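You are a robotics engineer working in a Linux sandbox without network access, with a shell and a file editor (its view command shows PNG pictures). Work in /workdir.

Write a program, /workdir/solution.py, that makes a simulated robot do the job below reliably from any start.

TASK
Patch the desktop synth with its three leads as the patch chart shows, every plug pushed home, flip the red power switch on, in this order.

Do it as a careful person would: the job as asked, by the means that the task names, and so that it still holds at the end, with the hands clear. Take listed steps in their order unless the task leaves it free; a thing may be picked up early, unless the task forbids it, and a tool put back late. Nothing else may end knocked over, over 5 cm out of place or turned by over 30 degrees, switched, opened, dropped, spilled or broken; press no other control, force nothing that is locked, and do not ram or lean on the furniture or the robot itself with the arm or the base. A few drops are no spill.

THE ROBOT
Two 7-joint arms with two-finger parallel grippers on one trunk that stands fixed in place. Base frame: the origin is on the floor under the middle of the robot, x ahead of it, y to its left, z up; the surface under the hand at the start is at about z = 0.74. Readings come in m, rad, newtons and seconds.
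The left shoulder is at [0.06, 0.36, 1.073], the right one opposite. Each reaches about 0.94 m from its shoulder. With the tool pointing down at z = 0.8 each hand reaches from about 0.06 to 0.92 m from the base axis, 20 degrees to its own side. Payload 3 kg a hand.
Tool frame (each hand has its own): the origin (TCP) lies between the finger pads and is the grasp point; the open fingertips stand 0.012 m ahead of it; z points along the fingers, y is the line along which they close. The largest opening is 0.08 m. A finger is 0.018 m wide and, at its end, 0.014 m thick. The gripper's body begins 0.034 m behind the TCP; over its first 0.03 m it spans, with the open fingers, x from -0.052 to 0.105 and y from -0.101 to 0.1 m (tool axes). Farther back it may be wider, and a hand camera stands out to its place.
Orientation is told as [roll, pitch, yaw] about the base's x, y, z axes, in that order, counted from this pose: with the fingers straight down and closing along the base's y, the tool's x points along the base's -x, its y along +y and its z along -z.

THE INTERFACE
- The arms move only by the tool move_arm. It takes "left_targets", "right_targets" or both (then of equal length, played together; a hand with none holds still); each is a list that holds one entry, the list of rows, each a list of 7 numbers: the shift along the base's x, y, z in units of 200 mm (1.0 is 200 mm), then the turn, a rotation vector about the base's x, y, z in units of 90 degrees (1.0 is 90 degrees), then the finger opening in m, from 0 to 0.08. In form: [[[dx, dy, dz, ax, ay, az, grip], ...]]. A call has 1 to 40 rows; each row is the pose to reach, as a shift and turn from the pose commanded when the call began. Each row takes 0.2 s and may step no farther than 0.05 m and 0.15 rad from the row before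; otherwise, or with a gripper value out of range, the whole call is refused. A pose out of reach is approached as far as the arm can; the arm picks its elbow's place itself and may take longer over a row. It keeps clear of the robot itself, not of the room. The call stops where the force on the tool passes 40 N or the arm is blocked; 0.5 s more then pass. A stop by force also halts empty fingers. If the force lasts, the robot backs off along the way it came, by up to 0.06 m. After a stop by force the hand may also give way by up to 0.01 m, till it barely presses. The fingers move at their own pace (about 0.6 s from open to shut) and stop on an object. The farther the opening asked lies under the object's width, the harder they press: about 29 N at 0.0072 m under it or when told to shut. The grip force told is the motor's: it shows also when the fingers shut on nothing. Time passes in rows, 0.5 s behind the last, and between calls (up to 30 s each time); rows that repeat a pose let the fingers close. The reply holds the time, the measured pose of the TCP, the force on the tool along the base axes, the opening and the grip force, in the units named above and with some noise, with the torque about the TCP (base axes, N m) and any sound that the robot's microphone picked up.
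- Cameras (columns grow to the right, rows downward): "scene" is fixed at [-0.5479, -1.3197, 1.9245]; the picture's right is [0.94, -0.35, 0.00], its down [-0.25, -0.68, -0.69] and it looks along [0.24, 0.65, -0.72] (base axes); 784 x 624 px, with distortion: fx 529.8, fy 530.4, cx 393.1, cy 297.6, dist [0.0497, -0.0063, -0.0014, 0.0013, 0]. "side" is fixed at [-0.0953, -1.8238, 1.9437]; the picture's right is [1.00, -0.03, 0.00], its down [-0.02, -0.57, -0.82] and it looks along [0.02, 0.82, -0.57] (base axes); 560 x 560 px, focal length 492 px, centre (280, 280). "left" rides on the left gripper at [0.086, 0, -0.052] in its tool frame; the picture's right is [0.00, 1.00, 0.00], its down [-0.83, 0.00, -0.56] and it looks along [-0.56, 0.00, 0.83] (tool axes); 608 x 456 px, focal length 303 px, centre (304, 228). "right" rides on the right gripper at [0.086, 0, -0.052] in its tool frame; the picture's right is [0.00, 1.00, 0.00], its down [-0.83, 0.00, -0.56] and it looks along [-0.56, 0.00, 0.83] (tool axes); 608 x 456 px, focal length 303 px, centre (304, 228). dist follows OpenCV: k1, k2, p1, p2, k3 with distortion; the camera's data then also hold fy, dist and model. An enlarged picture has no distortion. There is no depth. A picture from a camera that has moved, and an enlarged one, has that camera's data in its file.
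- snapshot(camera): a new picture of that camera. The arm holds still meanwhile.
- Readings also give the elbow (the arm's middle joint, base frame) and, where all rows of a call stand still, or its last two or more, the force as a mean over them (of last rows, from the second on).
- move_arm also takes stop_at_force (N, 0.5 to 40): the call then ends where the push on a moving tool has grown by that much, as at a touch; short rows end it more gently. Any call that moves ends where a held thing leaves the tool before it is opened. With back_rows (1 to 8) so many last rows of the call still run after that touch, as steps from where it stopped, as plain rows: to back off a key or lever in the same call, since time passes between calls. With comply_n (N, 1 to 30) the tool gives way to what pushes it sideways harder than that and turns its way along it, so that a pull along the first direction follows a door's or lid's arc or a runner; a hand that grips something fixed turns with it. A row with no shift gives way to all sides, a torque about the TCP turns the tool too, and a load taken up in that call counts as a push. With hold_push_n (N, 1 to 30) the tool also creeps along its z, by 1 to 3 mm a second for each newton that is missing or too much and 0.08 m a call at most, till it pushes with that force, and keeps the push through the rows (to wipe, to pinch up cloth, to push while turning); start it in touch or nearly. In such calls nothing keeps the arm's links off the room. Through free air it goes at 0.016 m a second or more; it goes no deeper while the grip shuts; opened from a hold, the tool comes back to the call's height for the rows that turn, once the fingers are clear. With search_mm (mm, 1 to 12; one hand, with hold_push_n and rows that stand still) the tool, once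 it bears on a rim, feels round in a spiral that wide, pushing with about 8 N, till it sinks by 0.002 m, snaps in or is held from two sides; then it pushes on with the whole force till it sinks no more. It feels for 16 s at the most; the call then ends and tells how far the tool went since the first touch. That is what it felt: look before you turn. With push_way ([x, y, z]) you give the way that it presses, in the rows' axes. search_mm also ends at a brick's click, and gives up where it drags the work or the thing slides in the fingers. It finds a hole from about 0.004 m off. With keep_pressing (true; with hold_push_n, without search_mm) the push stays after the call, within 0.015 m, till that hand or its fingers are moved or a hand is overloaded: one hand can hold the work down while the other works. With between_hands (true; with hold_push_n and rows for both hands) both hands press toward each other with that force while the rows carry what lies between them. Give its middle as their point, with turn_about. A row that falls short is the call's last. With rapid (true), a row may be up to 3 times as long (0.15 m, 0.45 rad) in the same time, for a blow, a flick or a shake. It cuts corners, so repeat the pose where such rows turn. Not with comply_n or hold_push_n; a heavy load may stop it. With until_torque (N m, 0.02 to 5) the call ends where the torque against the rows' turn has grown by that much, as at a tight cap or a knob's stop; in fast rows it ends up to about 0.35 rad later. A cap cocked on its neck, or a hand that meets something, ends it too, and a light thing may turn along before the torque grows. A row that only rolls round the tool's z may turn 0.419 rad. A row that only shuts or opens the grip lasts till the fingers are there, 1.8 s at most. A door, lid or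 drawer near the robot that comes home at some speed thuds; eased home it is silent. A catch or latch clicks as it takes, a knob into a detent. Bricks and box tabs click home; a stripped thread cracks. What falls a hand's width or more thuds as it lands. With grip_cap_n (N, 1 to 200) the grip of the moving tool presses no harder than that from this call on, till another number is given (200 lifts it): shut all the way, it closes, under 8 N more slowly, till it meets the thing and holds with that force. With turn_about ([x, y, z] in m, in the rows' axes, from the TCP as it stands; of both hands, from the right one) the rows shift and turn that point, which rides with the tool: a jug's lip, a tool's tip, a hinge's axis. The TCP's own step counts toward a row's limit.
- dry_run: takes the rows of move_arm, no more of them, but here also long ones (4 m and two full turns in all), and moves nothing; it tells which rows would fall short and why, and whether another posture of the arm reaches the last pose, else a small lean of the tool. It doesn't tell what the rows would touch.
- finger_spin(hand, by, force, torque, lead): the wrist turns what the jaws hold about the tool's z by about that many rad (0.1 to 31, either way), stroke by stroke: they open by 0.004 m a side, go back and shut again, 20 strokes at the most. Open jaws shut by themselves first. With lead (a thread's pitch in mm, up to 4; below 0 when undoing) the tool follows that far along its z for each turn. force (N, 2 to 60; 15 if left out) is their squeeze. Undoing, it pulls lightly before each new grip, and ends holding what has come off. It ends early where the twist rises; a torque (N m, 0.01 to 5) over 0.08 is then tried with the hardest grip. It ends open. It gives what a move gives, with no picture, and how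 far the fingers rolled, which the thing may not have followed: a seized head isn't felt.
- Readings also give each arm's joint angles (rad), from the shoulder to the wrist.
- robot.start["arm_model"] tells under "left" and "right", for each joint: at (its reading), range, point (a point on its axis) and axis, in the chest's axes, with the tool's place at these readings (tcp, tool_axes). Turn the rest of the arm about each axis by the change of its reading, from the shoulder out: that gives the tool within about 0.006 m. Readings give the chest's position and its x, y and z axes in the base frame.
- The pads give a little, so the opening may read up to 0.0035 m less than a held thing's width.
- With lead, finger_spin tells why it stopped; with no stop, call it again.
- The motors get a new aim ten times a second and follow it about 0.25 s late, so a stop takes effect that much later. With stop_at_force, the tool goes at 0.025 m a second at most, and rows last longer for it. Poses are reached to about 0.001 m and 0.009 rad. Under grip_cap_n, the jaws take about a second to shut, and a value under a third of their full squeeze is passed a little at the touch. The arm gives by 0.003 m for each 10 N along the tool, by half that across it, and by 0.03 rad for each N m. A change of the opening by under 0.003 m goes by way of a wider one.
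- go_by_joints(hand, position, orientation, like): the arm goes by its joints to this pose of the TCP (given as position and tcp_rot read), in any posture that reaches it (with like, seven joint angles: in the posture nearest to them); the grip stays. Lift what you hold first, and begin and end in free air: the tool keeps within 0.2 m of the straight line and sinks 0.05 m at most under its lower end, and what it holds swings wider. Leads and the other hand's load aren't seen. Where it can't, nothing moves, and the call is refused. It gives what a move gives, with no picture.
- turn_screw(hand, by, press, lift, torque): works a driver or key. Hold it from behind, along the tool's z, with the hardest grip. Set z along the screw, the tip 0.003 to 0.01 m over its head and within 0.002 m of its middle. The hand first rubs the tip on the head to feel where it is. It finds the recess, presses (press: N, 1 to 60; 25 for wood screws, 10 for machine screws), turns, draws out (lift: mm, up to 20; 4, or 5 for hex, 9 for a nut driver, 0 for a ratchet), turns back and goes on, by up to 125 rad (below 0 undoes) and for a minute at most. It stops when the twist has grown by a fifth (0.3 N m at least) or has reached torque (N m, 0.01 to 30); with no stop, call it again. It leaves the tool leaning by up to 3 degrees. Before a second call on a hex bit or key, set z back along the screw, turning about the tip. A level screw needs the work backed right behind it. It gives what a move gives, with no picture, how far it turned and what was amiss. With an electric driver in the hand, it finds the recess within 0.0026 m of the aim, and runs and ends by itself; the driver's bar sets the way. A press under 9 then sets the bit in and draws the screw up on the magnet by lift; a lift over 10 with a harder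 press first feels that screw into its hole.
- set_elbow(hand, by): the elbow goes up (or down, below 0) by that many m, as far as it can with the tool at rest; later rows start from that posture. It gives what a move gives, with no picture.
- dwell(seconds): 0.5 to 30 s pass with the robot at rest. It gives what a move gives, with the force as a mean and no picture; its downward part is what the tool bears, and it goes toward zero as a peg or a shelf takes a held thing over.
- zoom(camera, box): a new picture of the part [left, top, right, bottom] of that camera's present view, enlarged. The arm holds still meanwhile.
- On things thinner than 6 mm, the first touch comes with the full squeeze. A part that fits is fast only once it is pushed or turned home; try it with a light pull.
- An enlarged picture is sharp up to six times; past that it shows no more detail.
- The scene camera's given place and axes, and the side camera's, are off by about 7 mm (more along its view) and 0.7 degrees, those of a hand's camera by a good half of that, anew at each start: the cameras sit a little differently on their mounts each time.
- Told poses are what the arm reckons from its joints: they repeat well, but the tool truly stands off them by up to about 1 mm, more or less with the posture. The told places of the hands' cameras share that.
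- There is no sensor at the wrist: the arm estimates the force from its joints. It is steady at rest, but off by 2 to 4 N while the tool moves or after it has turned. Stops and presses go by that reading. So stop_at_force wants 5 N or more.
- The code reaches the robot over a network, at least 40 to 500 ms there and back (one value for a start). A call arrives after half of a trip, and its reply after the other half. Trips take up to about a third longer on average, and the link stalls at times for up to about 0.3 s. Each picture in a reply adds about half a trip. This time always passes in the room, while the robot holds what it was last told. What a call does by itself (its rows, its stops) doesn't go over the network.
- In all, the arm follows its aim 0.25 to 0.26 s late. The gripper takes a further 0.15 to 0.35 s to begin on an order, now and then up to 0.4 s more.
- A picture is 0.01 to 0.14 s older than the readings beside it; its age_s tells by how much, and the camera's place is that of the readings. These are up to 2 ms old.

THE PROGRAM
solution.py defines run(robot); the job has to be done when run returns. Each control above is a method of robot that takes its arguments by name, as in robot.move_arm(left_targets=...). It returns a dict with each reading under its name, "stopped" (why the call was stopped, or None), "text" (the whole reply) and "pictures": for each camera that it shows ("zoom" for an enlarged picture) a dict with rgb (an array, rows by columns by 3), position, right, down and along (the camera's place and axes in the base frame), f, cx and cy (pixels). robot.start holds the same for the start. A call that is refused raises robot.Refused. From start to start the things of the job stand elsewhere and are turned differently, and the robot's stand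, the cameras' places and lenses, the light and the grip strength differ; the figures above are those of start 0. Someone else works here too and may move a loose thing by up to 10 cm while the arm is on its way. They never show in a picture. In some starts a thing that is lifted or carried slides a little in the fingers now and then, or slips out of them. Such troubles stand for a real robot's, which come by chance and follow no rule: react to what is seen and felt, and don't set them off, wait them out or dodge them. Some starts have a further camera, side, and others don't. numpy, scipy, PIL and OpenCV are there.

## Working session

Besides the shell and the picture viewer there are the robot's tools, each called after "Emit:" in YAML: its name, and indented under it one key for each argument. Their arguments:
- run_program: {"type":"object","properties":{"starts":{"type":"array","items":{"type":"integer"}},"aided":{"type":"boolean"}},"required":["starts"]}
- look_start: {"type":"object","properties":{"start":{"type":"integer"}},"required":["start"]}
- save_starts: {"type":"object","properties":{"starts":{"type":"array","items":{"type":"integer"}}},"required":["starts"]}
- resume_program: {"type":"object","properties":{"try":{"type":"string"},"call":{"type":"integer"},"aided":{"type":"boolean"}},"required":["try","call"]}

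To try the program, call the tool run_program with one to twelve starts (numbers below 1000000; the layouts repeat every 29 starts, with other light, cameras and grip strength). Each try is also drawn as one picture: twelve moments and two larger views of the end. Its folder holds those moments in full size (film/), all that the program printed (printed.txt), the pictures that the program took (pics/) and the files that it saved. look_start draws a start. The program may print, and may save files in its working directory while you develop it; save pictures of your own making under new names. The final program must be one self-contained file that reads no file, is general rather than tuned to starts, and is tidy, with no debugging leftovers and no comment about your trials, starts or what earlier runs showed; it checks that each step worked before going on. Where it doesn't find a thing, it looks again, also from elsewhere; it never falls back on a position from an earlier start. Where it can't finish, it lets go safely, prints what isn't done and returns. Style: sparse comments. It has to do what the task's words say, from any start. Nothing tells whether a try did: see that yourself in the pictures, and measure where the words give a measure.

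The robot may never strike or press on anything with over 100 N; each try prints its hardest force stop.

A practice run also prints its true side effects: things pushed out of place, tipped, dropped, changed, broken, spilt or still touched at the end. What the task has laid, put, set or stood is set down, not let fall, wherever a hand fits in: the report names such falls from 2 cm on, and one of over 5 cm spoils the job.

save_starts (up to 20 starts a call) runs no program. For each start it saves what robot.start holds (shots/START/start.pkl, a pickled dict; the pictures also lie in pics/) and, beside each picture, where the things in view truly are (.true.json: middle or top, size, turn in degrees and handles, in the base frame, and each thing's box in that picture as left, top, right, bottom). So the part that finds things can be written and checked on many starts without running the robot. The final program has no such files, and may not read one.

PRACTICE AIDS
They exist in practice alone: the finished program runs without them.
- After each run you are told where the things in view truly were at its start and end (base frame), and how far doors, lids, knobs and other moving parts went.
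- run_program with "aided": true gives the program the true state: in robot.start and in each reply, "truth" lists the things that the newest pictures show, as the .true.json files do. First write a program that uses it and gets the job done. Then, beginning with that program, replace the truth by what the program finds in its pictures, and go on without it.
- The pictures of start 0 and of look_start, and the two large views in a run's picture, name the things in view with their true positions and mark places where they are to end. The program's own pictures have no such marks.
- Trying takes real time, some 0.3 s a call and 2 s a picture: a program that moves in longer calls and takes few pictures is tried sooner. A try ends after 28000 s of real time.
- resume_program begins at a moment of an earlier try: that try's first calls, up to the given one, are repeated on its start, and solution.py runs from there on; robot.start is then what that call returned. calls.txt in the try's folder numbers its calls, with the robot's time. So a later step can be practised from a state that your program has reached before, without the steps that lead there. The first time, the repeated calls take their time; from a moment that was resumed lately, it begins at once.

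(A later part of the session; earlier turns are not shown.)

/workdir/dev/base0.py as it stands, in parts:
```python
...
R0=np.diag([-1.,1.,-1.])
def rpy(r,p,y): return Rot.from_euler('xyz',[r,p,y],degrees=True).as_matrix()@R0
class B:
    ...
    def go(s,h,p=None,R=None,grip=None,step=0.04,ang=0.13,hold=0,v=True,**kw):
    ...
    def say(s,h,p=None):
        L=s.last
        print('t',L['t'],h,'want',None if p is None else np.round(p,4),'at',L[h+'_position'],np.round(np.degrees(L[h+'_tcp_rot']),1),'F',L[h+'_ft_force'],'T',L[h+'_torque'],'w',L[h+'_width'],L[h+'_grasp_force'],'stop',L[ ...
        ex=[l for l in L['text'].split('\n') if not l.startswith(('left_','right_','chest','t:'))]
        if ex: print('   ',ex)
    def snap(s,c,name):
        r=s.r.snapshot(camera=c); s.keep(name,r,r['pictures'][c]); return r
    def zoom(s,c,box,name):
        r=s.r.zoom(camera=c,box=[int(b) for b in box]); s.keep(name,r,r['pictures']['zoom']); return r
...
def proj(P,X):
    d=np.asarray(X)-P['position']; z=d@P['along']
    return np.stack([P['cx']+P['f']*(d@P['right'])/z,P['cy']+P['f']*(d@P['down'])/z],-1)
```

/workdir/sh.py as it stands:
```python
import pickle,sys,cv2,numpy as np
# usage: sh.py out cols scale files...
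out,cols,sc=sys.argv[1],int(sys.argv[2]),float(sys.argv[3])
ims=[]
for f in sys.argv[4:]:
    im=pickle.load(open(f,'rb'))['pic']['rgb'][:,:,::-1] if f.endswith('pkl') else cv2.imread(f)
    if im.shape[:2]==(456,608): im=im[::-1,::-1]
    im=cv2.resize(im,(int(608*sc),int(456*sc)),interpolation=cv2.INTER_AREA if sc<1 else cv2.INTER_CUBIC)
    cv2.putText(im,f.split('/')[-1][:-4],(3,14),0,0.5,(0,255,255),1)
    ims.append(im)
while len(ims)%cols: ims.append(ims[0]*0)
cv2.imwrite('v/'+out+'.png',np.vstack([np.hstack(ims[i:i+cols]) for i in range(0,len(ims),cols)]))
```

View /workdir/v/a.png

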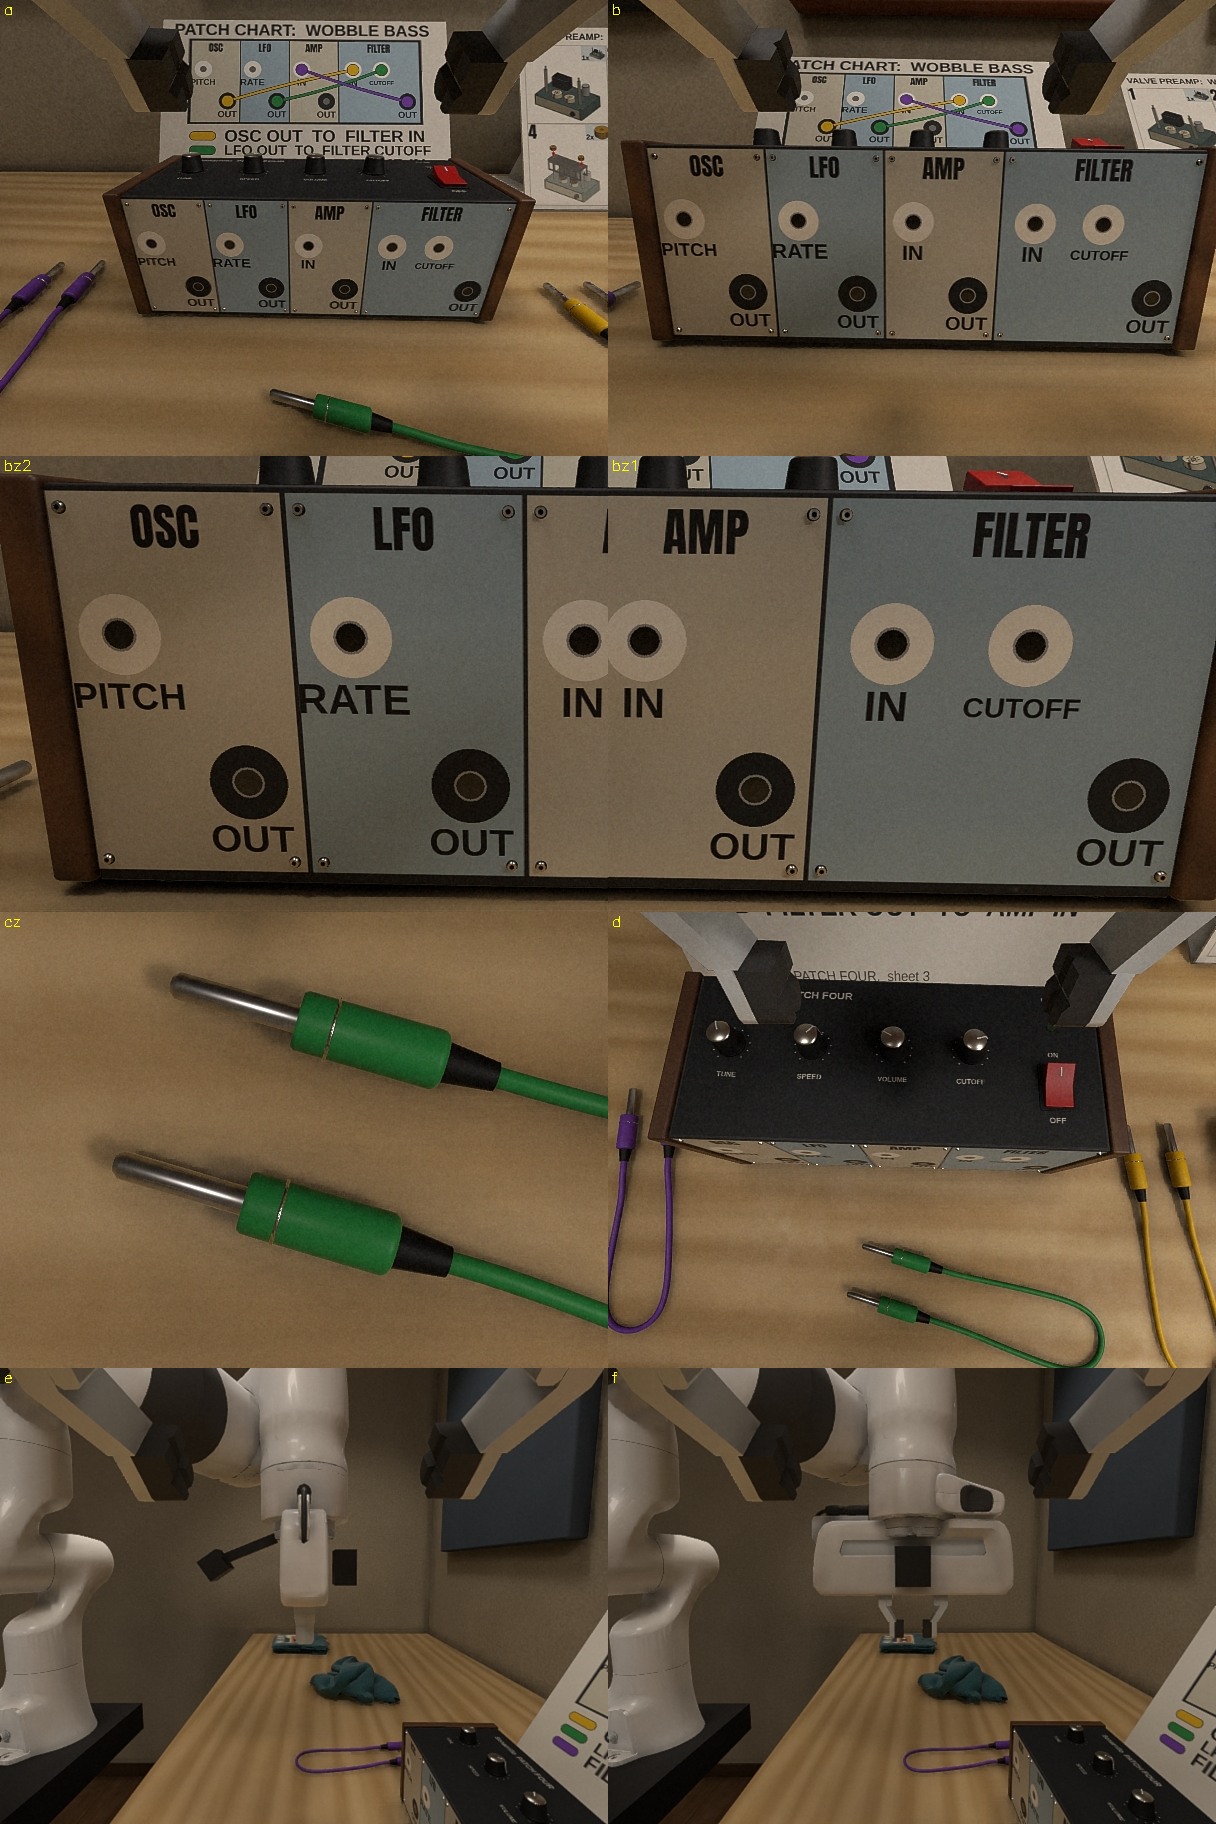

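```bash
cd /workdir; cat > dev/m1.py <<'E'
import sys; sys.path.insert(0,'dev')
from base0 import *
R='runs/002_start0/'
L=lambda n:pickle.load(open(R+n+'.pkl','rb'))
for n in 'abd':
  for t in L(n)['reply']['truth']:
    if t['name'] in('desktop synth',) or 'chart' in t['name'] or 'jack' in t['name']: print(t)
def rect(P,o,ex,ey,xr,yr,s,grid=10):
    xs=np.arange(xr[0]*s,xr[1]*s)/s; ys=np.arange(yr[1]*s,yr[0]*s,-1)/s
    X=o+xs[None,:,None]*ex/1000+ys[:,None,None]*ey/1000
    u=proj(P,X).astype(np.float32)-0.5
    im=cv2.remap(P['rgb'],u[...,0],u[...,1],cv2.INTER_CUBIC)[:,:,::-1].copy()
    im=(255*(im/255.)**0.7).astype(np.uint8)
    for x in range(int(np.ceil(xr[0]/grid))*grid,xr[1],grid):
        for y in range(int(np.ceil(yr[0]/grid))*grid,yr[1],grid):
            cv2.circle(im,(int((x-xr[0])*s),int((yr[1]-y)*s)),1,(0,0,255) if x%50 and y%50 else (0,255,255),-1)
        if x%20==0: cv2.putText(im,str(x),(int((x-xr[0])*s)-8,12),0,0.35,(0,255,255))
    for y in range(int(np.ceil(yr[0]/grid))*grid,yr[1],grid): cv2.putText(im,str(y),(0,int((yr[1]-y)*s)+4),0,0.35,(0,255,255))
    return im
if __name__=='__main__':
    ex,ey,ez=np.eye(3)
    a=rect(L('ez')['pic'],np.array([0.5493,0.1198,0.9996]),ex,ez,(-120,80),(-25,150),3)
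    b=rect(L('f')['pic'],np.array([0.55,0.12,1.0004]),ex,ez,(-110,110),(-25,150),3)
    yaw=np.radians(-1.1); n=np.array([np.cos(yaw),np.sin(yaw),0]); r=np.array([n[1],-n[0],0])
    c=rect(L('b')['pic'],np.array([0.741,0.044,0.74])-0.05*n,r,ez,(-157,158),(-5,135),4)
    e=np.radians(74); d=np.array([np.cos(e),np.sin(e),0])
    p=rect(L('cz')['pic'],np.array([0.557,0.05,0.7465]),d,np.cross(ez,d),(-63,63),(-15,15),10,5)
    cv2.imwrite('v/a.png',np.vstack([np.hstack([a,b]),c,p]))
E
python3 dev/m1.py
```

```text
{'name': 'desktop synth', 'centre': [0.741, 0.044, 0.797], 'size': [0.304, 0.124, 0.114], 'yaw': -91.0, 'tilt': 0, 'foot_top_z': [0.74, 0.854]}
{'name': 'desktop synth', 'centre': [0.741, 0.044, 0.797], 'size': [0.304, 0.124, 0.114], 'yaw': -91.0, 'tilt': 0, 'foot_top_z': [0.74, 0.854]}
{'name': 'patch chart', 'centre': [0.967, 0.052, 0.873], 'size': [0.42, 0.193, 0.265], 'yaw': -89.0, 'tilt': 0, 'foot_top_z': [0.74, 1.005]}
{'name': 'desktop synth', 'centre': [0.741, 0.044, 0.797], 'size': [0.304, 0.124, 0.114], 'yaw': -91.0, 'tilt': 0, 'foot_top_z': [0.74, 0.854]}
{'name': 'patch chart', 'centre': [0.967, 0.052, 0.873], 'size': [0.42, 0.193, 0.265], 'yaw': -89.0, 'tilt': 0, 'foot_top_z': [0.74, 1.005]}
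```

View /workdir/v/a.png

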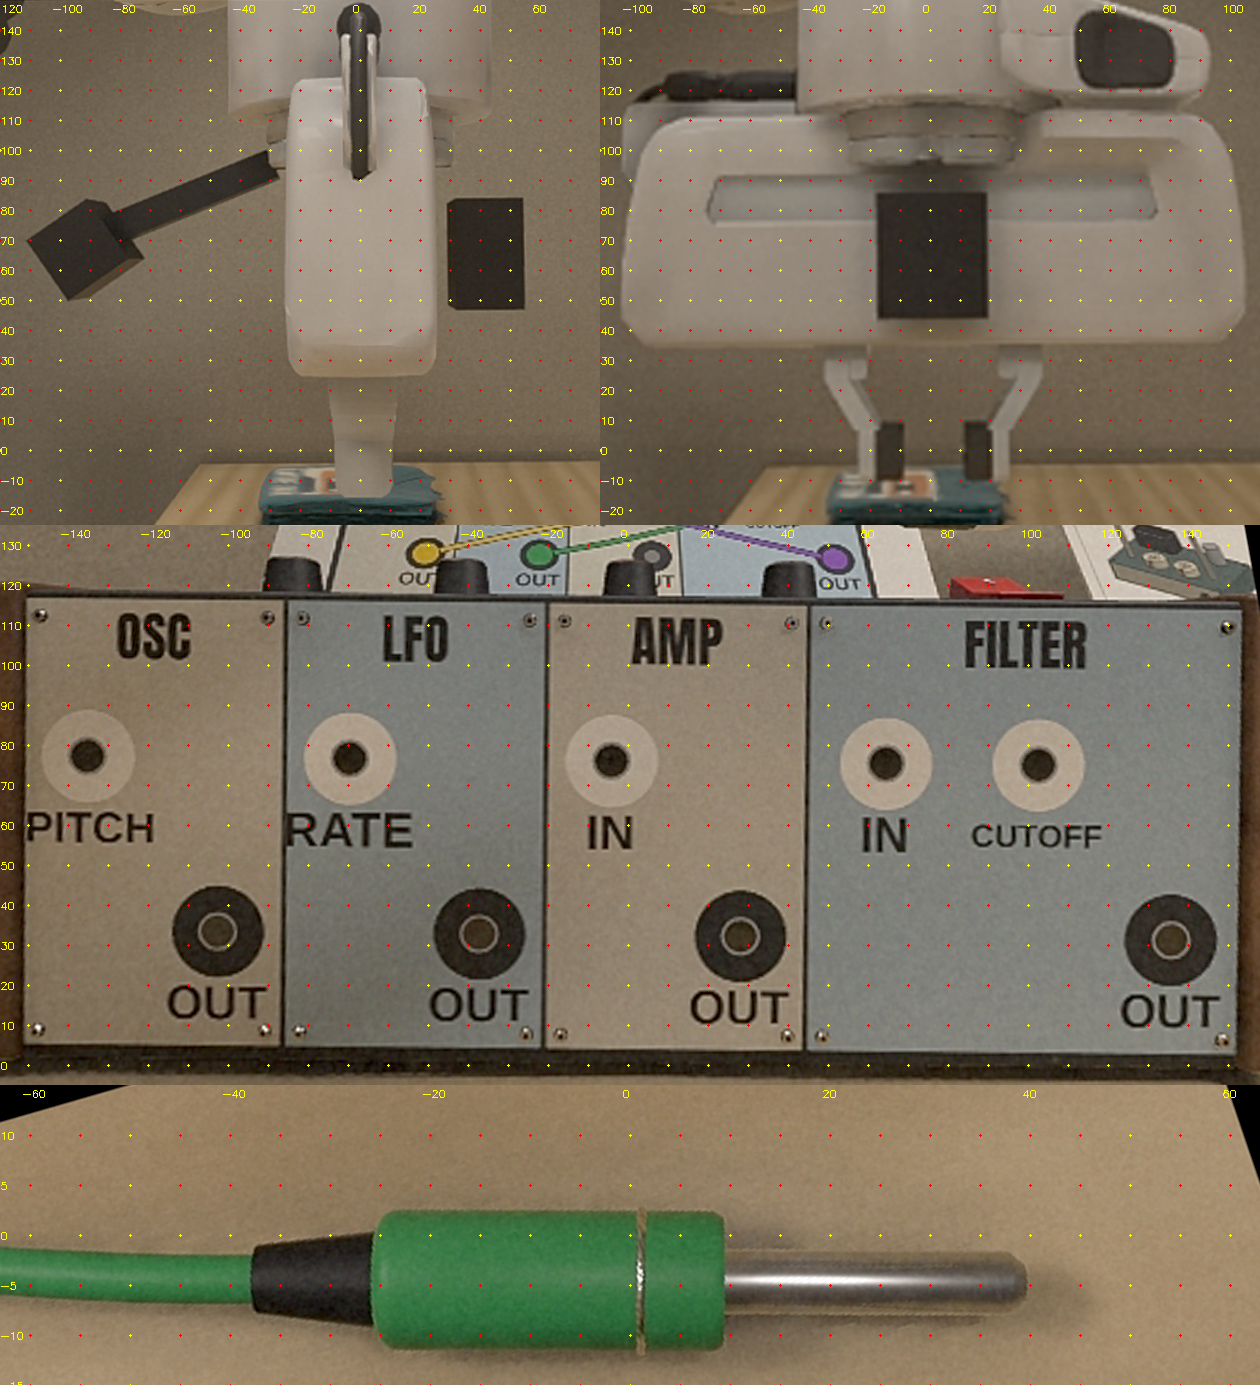

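```bash
cd /workdir; cat > dev/e2.py <<'E'
def plugs(r):
    for t in r['truth']:
        if 'plug' in t['name'] and 'green' in t['name'] or t['name']=='desktop synth': print('   T',t['name'],t['centre'],t['yaw'],t['tilt'])
def run(robot):
    b=B(robot)
    for i,(p,o) in enumerate([([0.60,0.04,0.87],(0,-35,0)),([0.62,-0.06,0.87],(0,-30,35)),([0.62,0.10,0.87],(0,-30,-25)),([0.63,0.04,0.88],(0,0,0)),([0.60,0.04,0.88],(25,-30,0)),([0.62,0.04,0.81],(0,-28,0))]):
        b.go('right',p,rpy(*o),hold=1); b.snap('right',f'c{i}')
    b.go('right',[0.55,0.0,0.88],rpy(0,-28,74),grip=0.03)
    b.go('left',[0.60,0.28,0.98],rpy(0,-10,-90))
    e=np.radians(74); d=np.array([np.cos(e),np.sin(e),0])
    g=np.array([0.557,0.05,0.74])+d*(0.008-0.022)
    b.go('right',g+[0,0,0.03],rpy(0,-28,74))
    b.snap('right','g0')
    for z in (0.018,0.016,0.015,0.014,0.013,0.012,0.011):
        b.go('right',g+[0,0,z],rpy(0,-28,74),hold=2)
        if b.last['right_ft_force'][2]>5: break
    b.go('right',g+[0,0,z+0.002],rpy(0,-28,74),hold=2)
    b.go('right',grip=0.0)
    plugs(b.snap('right','g1'))
    b.go('right',g+[0,0,0.05],rpy(0,-28,74))
    plugs(b.snap('left','g2'))
    b.go('right',g+[0,0,0.12],rpy(0,-28,74))
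    plugs(b.snap('left','g3'))
    b.go('right',g+[0,0,0.12],rpy(0,-28,0))
    plugs(b.snap('left','g4'))
    b.go('right',[0.61,0.08,0.786],rpy(0,-28,-1))
    plugs(b.snap('left','g5'))
    plugs(b.snap('right','g6'))
E
sed -i "s/('left_','right_','chest','t:')/('left_','right_','chest','t:','left joints allow','right joints allow')/" dev/base0.py
cat dev/base0.py dev/e2.py > solution.py
```

```text
(no output)
```

Emit:
run_program:
  starts: [0]
  aided: true

```text
start 0: the program ran to its end; ended at 35 s after 32 calls; force stops 0; side effects: green synth plug a is still touched; picture: runs/003_start0/film.png
truly, at the start (base frame, m): yellow synth lead middle [0.572, -0.215, 0.743]; yellow synth plug middle [0.688, -0.187, 0.747], turned -87.0 degrees; yellow synth plug middle [0.69, -0.229, 0.747], turned -87.0 degrees; green synth lead middle [0.546, -0.068, 0.743]; green synth plug middle [0.557, 0.05, 0.747], turned -16.0 degrees; green synth plug middle [0.598, 0.039, 0.747], turned -16.0 degrees; purple synth lead middle [0.606, 0.281, 0.743]; purple synth plug middle [0.721, 0.312, 0.747], turned -85.0 degrees; purple synth plug middle [0.725, 0.27, 0.747], turned -85.0 degrees; red power switch middle [0.72, -0.063, 0.856], turned to -14.0 degrees (shut -14.0, open 14.0); thumb nut middle [0.656, -0.437, 0.892], turned -90.0 degrees; valve guard middle [0.656, -0.505, 0.859], turned -90.0 degrees; desktop synth cutoff knob middle [0.746, -0.008, 0.86], turned to 75.0 degrees (shut -140.0, open 140.0)
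truly, at the end (base frame, m): yellow synth lead middle [0.572, -0.215, 0.743]; yellow synth plug middle [0.688, -0.187, 0.747], turned -87.0 degrees; yellow synth plug middle [0.69, -0.229, 0.747], turned -87.0 degrees; green synth lead middle [0.506, 0.066, 0.751]; green synth plug middle [0.625, 0.079, 0.776], turned -92.0 degrees; green synth plug middle [0.618, 0.035, 0.747], turned -93.0 degrees; purple synth lead middle [0.606, 0.281, 0.743]; purple synth plug middle [0.721, 0.312, 0.747], turned -85.0 degrees; purple synth plug middle [0.725, 0.27, 0.747], turned -85.0 degrees; red power switch middle [0.72, -0.063, 0.856], turned to -14.0 degrees (shut -14.0, open 14.0); desktop synth middle [0.741, 0.044, 0.797], turned -91.0 degrees; desktop synth speed knob middle [0.748, 0.099, 0.86], turned to 40.0 degrees (shut -140.0, open 140.0); desktop synth volume knob middle [0.747, 0.044, 0.86], turned to -60.0 degrees (shut -140.0, open 140.0); desktop synth tune knob middle [0.749, 0.154, 0.86], turned to -20.0 degrees (shut -140.0, open 140.0); desktop synth cutoff knob middle [0.746, -0.008, 0.86], turned to 75.0 degrees (shut -140.0, open 140.0); patch chart middle [0.967, 0.052, 0.873], turned -89.0 degrees
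truly, parts that move: red power switch turns from -14 (shut) to 14 (open) degrees: -14 at the start, -14 to -14 on the way, -14 at the end; desktop synth cutoff knob turns from -140 (shut) to 140 (open) degrees: 75 at the start, 75 to 75 on the way, 75 at the end; desktop synth volume knob turns from -140 (shut) to 140 (open) degrees: -60 at the start, -60 to -60 on the way, -60 at the end; desktop synth speed knob turns from -140 (shut) to 140 (open) degrees: 40 at the start, 40 to 40 on the way, 40 at the end; desktop synth tune knob turns from -140 (shut) to 140 (open) degrees: -20 at the start, -20 to -20 on the way, -20 at the end
7 0.2 stop None []
t 22.2 right want [0.5531 0.0365 0.758 ] at [0.5529, 0.0361, 0.758] [  0.2 -28.   73.8] F [1.0, -0.7, 3.2] T [-0.02, 0.56, 0.24] w 0.0297 0.0 stop None []
t 23.3 right want [0.5531 0.0365 0.756 ] at [0.5531, 0.0371, 0.7559] [  0.2 -28.   73.8] F [2.3, -1.2, 3.7] T [0.06, 0.44, 0.36] w 0.0297 0.1 stop None []
t 24.5 right want [0.5531 0.0365 0.755 ] at [0.5536, 0.036, 0.7555] [ -0.3 -27.9  74.1] F [1.6, -0.1, 3.2] T [-0.28, 0.37, 0.22] w 0.0297 0.0 stop None []
t 25.7 right want [0.5531 0.0365 0.754 ] at [0.5532, 0.0361, 0.7554] [  0.  -28.   74.4] F [1.3, 0.4, 8.0] T [-0.2, 0.45, 0.23] w 0.0297 0.0 stop None []
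t 26.9 right want [0.5531 0.0365 0.756 ] at [0.5532, 0.0362, 0.7554] [ -0.1 -28.1  74. ] F [1.6, 0.4, 5.2] T [-0.44, 0.4, 0.36] w 0.0297 0.1 stop None []
t 28.0 right want [0.5532 0.0362 0.7554] at [0.5533, 0.0363, 0.7554] [ -0.1 -28.   73.9] F [1.3, -1.0, 5.1] T [-0.12, 0.29, 0.16] w 0.0129 28.8 stop None []
   T green synth plug [0.557, 0.051, 0.747] -16.0 90
   T green synth plug [0.598, 0.039, 0.747] -16.0 90
   T desktop synth [0.741, 0.044, 0.797] -91.0 0
t 29.0 right want [0.5531 0.0365 0.79  ] at [0.5524, 0.0372, 0.7893] [  0.3 -28.   73.8] F [1.6, -1.1, 2.7] T [0.07, 0.53, 0.35] w 0.0129 28.9 stop None []
   T green synth plug [0.557, 0.052, 0.781] -16.0 90
   T green synth plug [0.599, 0.039, 0.747] -16.0 90
   T desktop synth [0.741, 0.044, 0.797] -91.0 0
t 30.4 right want [0.5531 0.0365 0.86  ] at [0.5531, 0.0366, 0.8599] [ -0.3 -27.9  74.1] F [1.9, -0.6, 3.8] T [-0.11, 0.46, 0.15] w 0.0129 29.3 stop None []
   T green synth plug [0.557, 0.051, 0.851] -16.0 90
   T green synth plug [0.604, 0.038, 0.747] -22.0 90
   T desktop synth [0.741, 0.044, 0.797] -91.0 0
t 33.1 right want [0.5531 0.0365 0.86  ] at [0.5536, 0.0363, 0.86] [  0.2 -27.9  -0.1] F [1.1, 0.6, -1.1] T [-0.11, 0.19, -0.04] w 0.0129 29.5 stop None []
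   T green synth plug [0.569, 0.036, 0.851] -89.0 90
   T green synth plug [0.592, 0.038, 0.747] -77.0 87
   T desktop synth [0.741, 0.044, 0.797] -91.0 0
t 34.4 right want [0.61  0.08  0.786] at [0.6091, 0.0803, 0.7862] [  0.3 -28.2  -1.1] F [0.9, -0.5, -0.3] T [0.13, 0.16, 0.16] w 0.0126 29.1 stop None []
   T green synth plug [0.625, 0.08, 0.776] -92.0 92
   T green synth plug [0.618, 0.035, 0.747] -93.0 90
   T desktop synth [0.741, 0.044, 0.797] -91.0 0
   T green synth plug [0.625, 0.08, 0.776] -92.0 92
   T green synth plug [0.618, 0.035, 0.747] -93.0 90
   T desktop synth [0.741, 0.044, 0.797] -91.0 0
```

```bash
cd /workdir; R=$(ls -d runs/* | tail -1); cat $R/printed.txt | head -24; python3 sh.py a 2 1 $R/g{0,1,2,3,4,5,6}.pkl $R/c5.pkl
```

```text
t 3.0 right want [0.6  0.04 0.87] at [0.599, 0.0399, 0.8701] [ -0.1 -35.2   0.1] F [1.7, 1.3, -0.4] T [-0.08, 0.14, 0.02] w 0.0801 0.1 stop None []
t 5.0 right want [ 0.62 -0.06  0.87] at [0.6204, -0.0598, 0.8694] [  0.1 -30.1  34.8] F [0.3, 0.4, 1.0] T [0.01, 0.16, 0.09] w 0.0801 0.1 stop None []
t 7.8 right want [0.62 0.1  0.87] at [0.6202, 0.1005, 0.87] [  0.  -29.6 -25.3] F [0.3, 0.4, -2.3] T [-0.07, -0.28, 0.17] w 0.0801 0.1 stop None []
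t 9.8 right want [0.63 0.04 0.88] at [0.6309, 0.0392, 0.8805] [0.3 0.  0.5] F [2.0, -1.1, -0.5] T [0.07, 0.19, 0.04] w 0.0801 0.0 stop None []
t 12.0 right want [0.6  0.04 0.88] at [0.599, 0.0411, 0.8797] [ 25.2 -30.   -0.4] F [-0.1, 1.3, -1.2] T [0.05, -0.02, 0.01] w 0.0801 0.1 stop None []
t 13.7 right want [0.62 0.04 0.81] at [0.6206, 0.0393, 0.8108] [  0.  -28.1  -0.1] F [1.3, 0.5, -0.9] T [-0.04, 0.19, -0.01] w 0.0801 0.1 stop None []
t 16.4 right want [0.55 0.   0.88] at [0.5493, 0.0007, 0.8798] [ -0.2 -28.1  74.5] F [1.2, 1.0, 3.0] T [-0.22, 0.37, 0.18] w 0.0297 0.1 stop None []
t 19.6 left want [0.6  0.28 0.98] at [0.5999, 0.2797, 0.9798] [ -0.1  -9.9 -90.2] F [1.1, -1.9, -0.4] T [0.04, -0.07, -0.27] w 0.0801 0.1 stop None []
t 20.9 right want [0.5531 0.0365 0.77  ] at [0.5534, 0.0369, 0.7694] [ -0.3 -27.9  74.1] F [1.5, -2.7, 3.3] T [0.21, 0.45, 0.33] w 0.0297 0.2 stop None []
t 22.2 right want [0.5531 0.0365 0.758 ] at [0.5529, 0.0361, 0.758] [  0.2 -28.   73.8] F [1.0, -0.7, 3.2] T [-0.02, 0.56, 0.24] w 0.0297 0.0 stop None []
t 23.3 right want [0.5531 0.0365 0.756 ] at [0.5531, 0.0371, 0.7559] [  0.2 -28.   73.8] F [2.3, -1.2, 3.7] T [0.06, 0.44, 0.36] w 0.0297 0.1 stop None []
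t 24.5 right want [0.5531 0.0365 0.755 ] at [0.5536, 0.036, 0.7555] [ -0.3 -27.9  74.1] F [1.6, -0.1, 3.2] T [-0.28, 0.37, 0.22] w 0.0297 0.0 stop None []
t 25.7 right want [0.5531 0.0365 0.754 ] at [0.5532, 0.0361, 0.7554] [  0.  -28.   74.4] F [1.3, 0.4, 8.0] T [-0.2, 0.45, 0.23] w 0.0297 0.0 stop None []
t 26.9 right want [0.5531 0.0365 0.756 ] at [0.5532, 0.0362, 0.7554] [ -0.1 -28.1  74. ] F [1.6, 0.4, 5.2] T [-0.44, 0.4, 0.36] w 0.0297 0.1 stop None []
t 28.0 right want [0.5532 0.0362 0.7554] at [0.5533, 0.0363, 0.7554] [ -0.1 -28.   73.9] F [1.3, -1.0, 5.1] T [-0.12, 0.29, 0.16] w 0.0129 28.8 stop None []
   T green synth plug [0.557, 0.051, 0.747] -16.0 90
   T green synth plug [0.598, 0.039, 0.747] -16.0 90
   T desktop synth [0.741, 0.044, 0.797] -91.0 0
t 29.0 right want [0.5531 0.0365 0.79  ] at [0.5524, 0.0372, 0.7893] [  0.3 -28.   73.8] F [1.6, -1.1, 2.7] T [0.07, 0.53, 0.35] w 0.0129 28.9 stop None []
   T green synth plug [0.557, 0.052, 0.781] -16.0 90
   T green synth plug [0.599, 0.039, 0.747] -16.0 90
   T desktop synth [0.741, 0.044, 0.797] -91.0 0
t 30.4 right want [0.5531 0.0365 0.86  ] at [0.5531, 0.0366, 0.8599] [ -0.3 -27.9  74.1] F [1.9, -0.6, 3.8] T [-0.11, 0.46, 0.15] w 0.0129 29.3 stop None []
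   T green synth plug [0.557, 0.051, 0.851] -16.0 90
```

View /workdir/v/a.png

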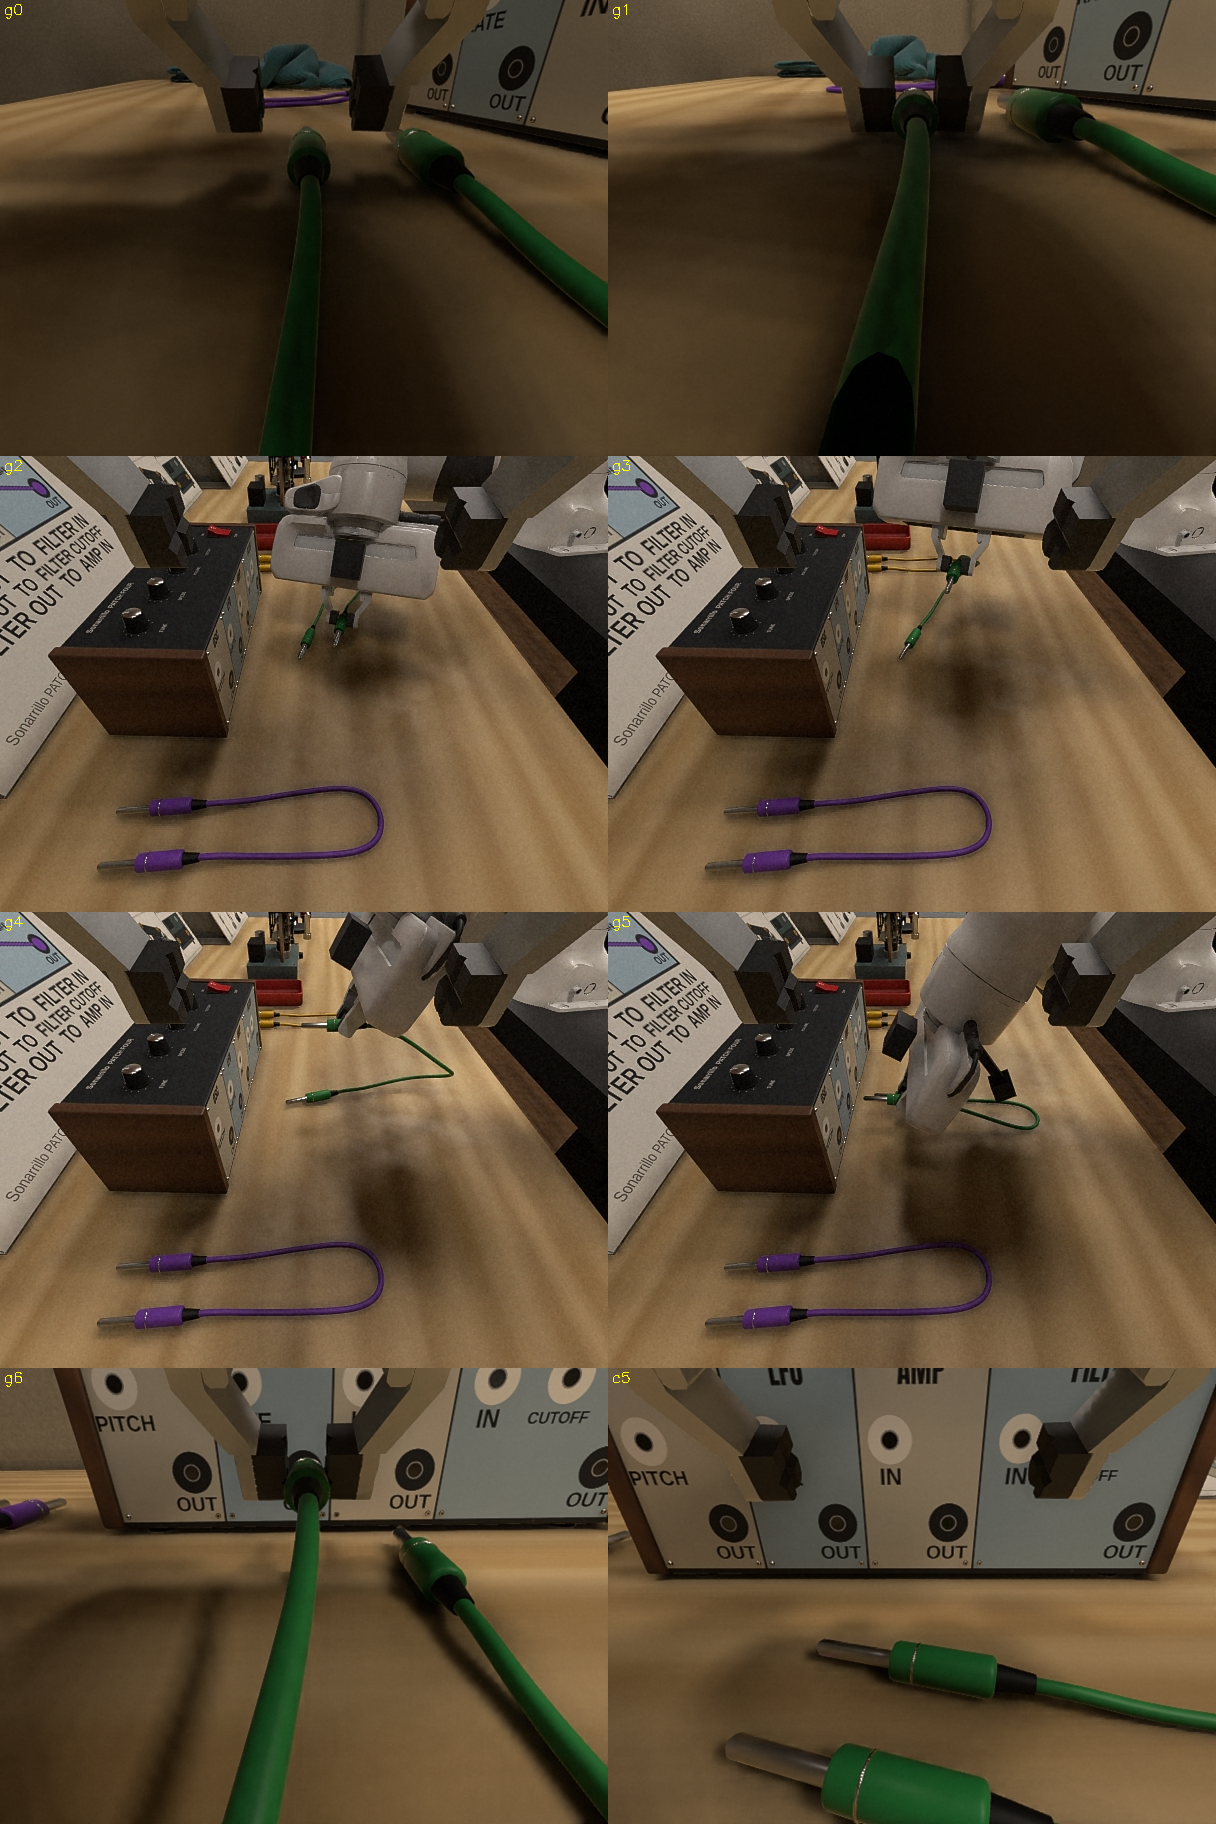

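```bash
cd /workdir; cat > dev/m2.py <<'E'
import sys; sys.path.insert(0,'dev')
from base0 import *
from scipy.optimize import least_squares
R='runs/003_start0/'
L=lambda n:pickle.load(open(R+n+'.pkl','rb'))
J=np.array([[-125,78],[-65,78],[-5,78],[58,78],[93,78],[-95,38],[-35,38],[25,38],[123,38]])/1000
def frame(q):
    n=np.array([np.cos(q[3]),np.sin(q[3]),0]); return np.array(q[:3]),n,np.array([n[1],-n[0],0])
ez=np.array([0,0,1.])
def corr(P,c):
    A=np.stack([P['right'],P['down'],P['along']],1); U,_,V=np.linalg.svd(A);A=U@V; Q=dict(P); Q['position']=P['position']+A@c[:3]
    A=A@Rot.from_rotvec(c[3:6]).as_matrix(); Q['right'],Q['down'],Q['along']=A.T; return Q
def find(P,q,rng):
    o,n,r=frame(q); out=[]
    s=0.0004; g=np.arange(-int((rng+0.014)/s),int((rng+0.014)/s)+1)*s
    t=np.arange(-32,33)*s; rr=np.hypot(*np.meshgrid(t,t))
    gray=np.log(P['rgb'].astype(np.float32).mean(2)+8)
    for k,(u,v) in enumerate(J):
        X=o+(u+g)[None,:,None]*r+(v-g)[:,None,None]*ez
        px=proj(P,X).astype(np.float32)
        im=cv2.remap(gray,px[...,0]-.5,px[...,1]-.5,cv2.INTER_LINEAR)
        T=np.clip((rr-(0.004 if k<5 else 0.0105))/s/2+.5,0,1).astype(np.float32)
        if k<5: T=T[14:-14,14:-14]; im=im[14:-14,14:-14]
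        m=cv2.matchTemplate(im,T,cv2.TM_CCOEFF_NORMED); i,j=np.unravel_index(m.argmax(),m.shape)
        if m.max()<0.8 or min(i,j)==0 or max(i,j)==len(m)-1: continue
        pk=lambda a,b,c:(a-c)/2/(a-2*b+c)
        di=i+pk(*m[i-1:i+2,j])-(len(m)-1)/2; dj=j+pk(*m[i,j-1:j+2])-(len(m)-1)/2
        out.append((k,proj(P,o+(u+dj*s)*r+(v-di*s)*ez),m.max()))
    return out
Ps=[L(f'c{i}')['pic'] for i in range(6)]
for i in range(6):
    d=L(f'c{i}'); P=d['pic']; p=np.array(d['last']['right_position']); Rm=Rot.from_euler('xyz',d['last']['right_tcp_rot']).as_matrix()@R0
    print(np.round(Rm.T@(P['position']-p),4),np.round(Rm.T@P['along'],4),np.round(Rm.T@P['right'],4))
q=np.array([0.681,0.045,0.74,np.radians(-1.1)])
obs=[find(P,q,0.012) for P in Ps]
print([[ (k,round(float(m),2)) for k,_,m in o] for o in obs])
def res(x,free):
    o,n,r=frame(x[:4]); JJ=J+(x[10:].reshape(9,2) if free else 0); e=[]
    for P,ob in zip(Ps,obs):
        Q=corr(P,x[4:10])
        for k,px,_ in ob: e+=list(proj(Q,o+JJ[k,0]*r+JJ[k,1]*ez)-px)
    return np.r_[e,x[10:]*30]
for free in (0,1):
    s=least_squares(res,np.r_[q,np.zeros(24)],args=(free,),loss='soft_l1',x_scale=0.001)
    x=s.x; print(np.round(x[:3],4),np.degrees(x[3]),np.round(x[4:7]*1000,2),np.round(np.degrees(x[7:10]),2),'rms',res(x,free)[:-18].std())
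    print(np.round((J+x[10:].reshape(9,2)).T*1000,1))
    e=res(x,free)[:-18].reshape(-1,2); i=0
    for ob in obs: print(np.round(e[i:i+len(ob)].mean(0),2),np.round(e[i:i+len(ob)].std(0),2)); i+=len(ob)
E
python3 dev/m2.py
```

```text
[ 0.0867  0.0004 -0.0517] [-0.5631  0.0011  0.8264] [ 3.e-04  1.e+00 -1.e-03]
[ 0.0868  0.0004 -0.0518] [-0.5631 -0.0022  0.8263] [-1.0e-04  1.0e+00  2.5e-03]
[ 0.0872 -0.0002 -0.0522] [-0.5628  0.002   0.8266] [ 5.e-04  1.e+00 -2.e-03]
[ 0.0872  0.0006 -0.0515] [-5.626e-01 -5.000e-04  8.268e-01] [-6.e-04  1.e+00  2.e-04]
[ 0.0871  0.0001 -0.052 ] [-0.5629 -0.0027  0.8266] [-9.0e-04  1.0e+00  2.8e-03]
[ 0.0874 -0.0001 -0.0515] [-5.641e-01 -6.000e-04  8.257e-01] [1.e-04 1.e+00 8.e-04]
[[(0, 0.97), (1, 0.97), (2, 0.97), (3, 0.97), (4, 0.98), (5, 0.93), (6, 0.92), (7, 0.93), (8, 0.92)], [(0, 0.94), (1, 0.96), (2, 0.97), (3, 0.97), (4, 0.98), (5, 0.91), (6, 0.91), (7, 0.92), (8, 0.92)], [(0, 0.97), (1, 0.97), (2, 0.97), (3, 0.96), (4, 0.97), (5, 0.94), (6, 0.93), (7, 0.93), (8, 0.93)], [(0, 0.98), (1, 0.97), (2, 0.96), (3, 0.96), (4, 0.96), (5, 0.93), (6, 0.92), (7, 0.92), (8, 0.93)], [(0, 0.97), (1, 0.97), (2, 0.97), (3, 0.98), (4, 0.98), (5, 0.93), (6, 0.92), (7, 0.93)], [(0, 0.96), (2, 0.96), (3, 0.95), (5, 0.93), (6, 0.93), (7, 0.94), (8, 0.93)]]
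[0.6804 0.0447 0.7366] -1.079309842203658 [-0.67 -0.85 -2.49] [0.05 0.39 0.38] rms 0.569825606967902
[[-125.  -65.   -5.   58.   93.  -95.  -35.   25.  123.]
 [  78.   78.   78.   78.   78.   38.   38.   38.   38.]]
[-0.6  -1.05] [0.36 0.08]
[0.29 0.34] [0.62 0.12]
[-0.17 -0.42] [0.33 0.09]
[0.22 0.23] [0.4  0.28]
[0.2  0.26] [0.21 0.18]
[0.29 0.46] [0.75 0.05]
[0.6798 0.0449 0.7352] -1.0590674159958635 [-0.24 -2.97 -3.86] [-0.08  0.32  0.32] rms 0.4083025769688882
[[-126.4  -65.6   -5.1   58.4   93.6  -95.8  -35.2   25.2  124.9]
 [  78.    78.    78.1   78.2   78.1   37.8   37.9   37.9   38. ]]
[-0.53 -0.74] [0.31 0.07]
[0.14 0.48] [0.13 0.09]
[-0.11 -0.28] [0.16 0.09]
[0.16 0.23] [0.13 0.17]
[0.36 0.32] [0.24 0.12]
[-0.   -0.02] [0.42 0.21]
```

```bash
cd /workdir; cat >> dev/base0.py <<'E'
class C(B):
    """tracks the commanded pose"""
    def __init__(s,robot):
        B.__init__(s,robot); s.cmd={h:B.pose(s,h) for h in('left','right')}
    def pose(s,h): return s.cmd[h]
    def go(s,h,p=None,R=None,**kw):
        p0,Ra=s.cmd[h]; r=B.go(s,h,p,R,**kw)
        s.cmd[h]=(p0 if p is None else np.array(p),Ra if R is None else R)
        if r['stopped'] or 'out of reach' in r['text'] or 'hold_push_n' in kw or 'comply_n' in kw: s.cmd[h]=B.pose(s,h)
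        return r
    def dwell(s,h,t=0.5):
        s.last=s.r.dwell(seconds=t); s.say(h,s.cmd[h][0])
    def zat(s,c,X,name,w=60):
        p,R=B.pose(s,c)
        P=dict(position=p+R@[0.087,0,-0.052],right=R@[0,1,0],down=R@[-.827,0,-.562],along=R@[-.562,0,.827],f=303,cx=304,cy=228)
        u=proj(P,X); u=np.clip(u,[w,w*.75],[608-w,456-w*.75])
        return s.zoom(c,[u[0]-w,u[1]-w*.75,u[0]+w,u[1]+w*.75],name)
def plugs(r,col='green'):
    print('   T',[(t['centre'],t['yaw'],t['tilt'],t['foot_top_z']) for t in r['truth'] if 'plug' in t['name'] and col in t['name'] or t['name']=='desktop synth'])
E
cat > dev/e3.py <<'E'
def run(robot):
    b=C(robot)
    for i in range(3): b.dwell('right')
    b=C(robot); b.last=robot.dwell(seconds=0.5); b.cmd={h:B.pose(b,h) for h in('left','right')}
    b.go('left',[0.64,0.27,0.80],rpy(0,-28,-85))
    for i in range(3): b.dwell('left')
    J=np.array([0.681,0.0797,0.7746])
    plugs(b.zat('left',J-[0.035,0,0],'a0',70))
    R=rpy(0,-28,-1)
    b.go('right',[0.622,0.0808,0.785],R,hold=2)
    plugs(b.zat('left',J-[0.035,0,0],'a1',70))
    for x in np.arange(0.626,0.666,0.003):
        b.go('right',[x,0.0808-(x-0.622)*0.018,0.785],R,step=0.002,hold=2)
        if b.last['right_ft_force'][0]<-18: break
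    plugs(b.zat('left',J-[0.035,0,0],'a2',70))
    plugs(b.snap('right','a3'))
E
cat dev/base0.py dev/e3.py > solution.py
```

```text
(no output)
```

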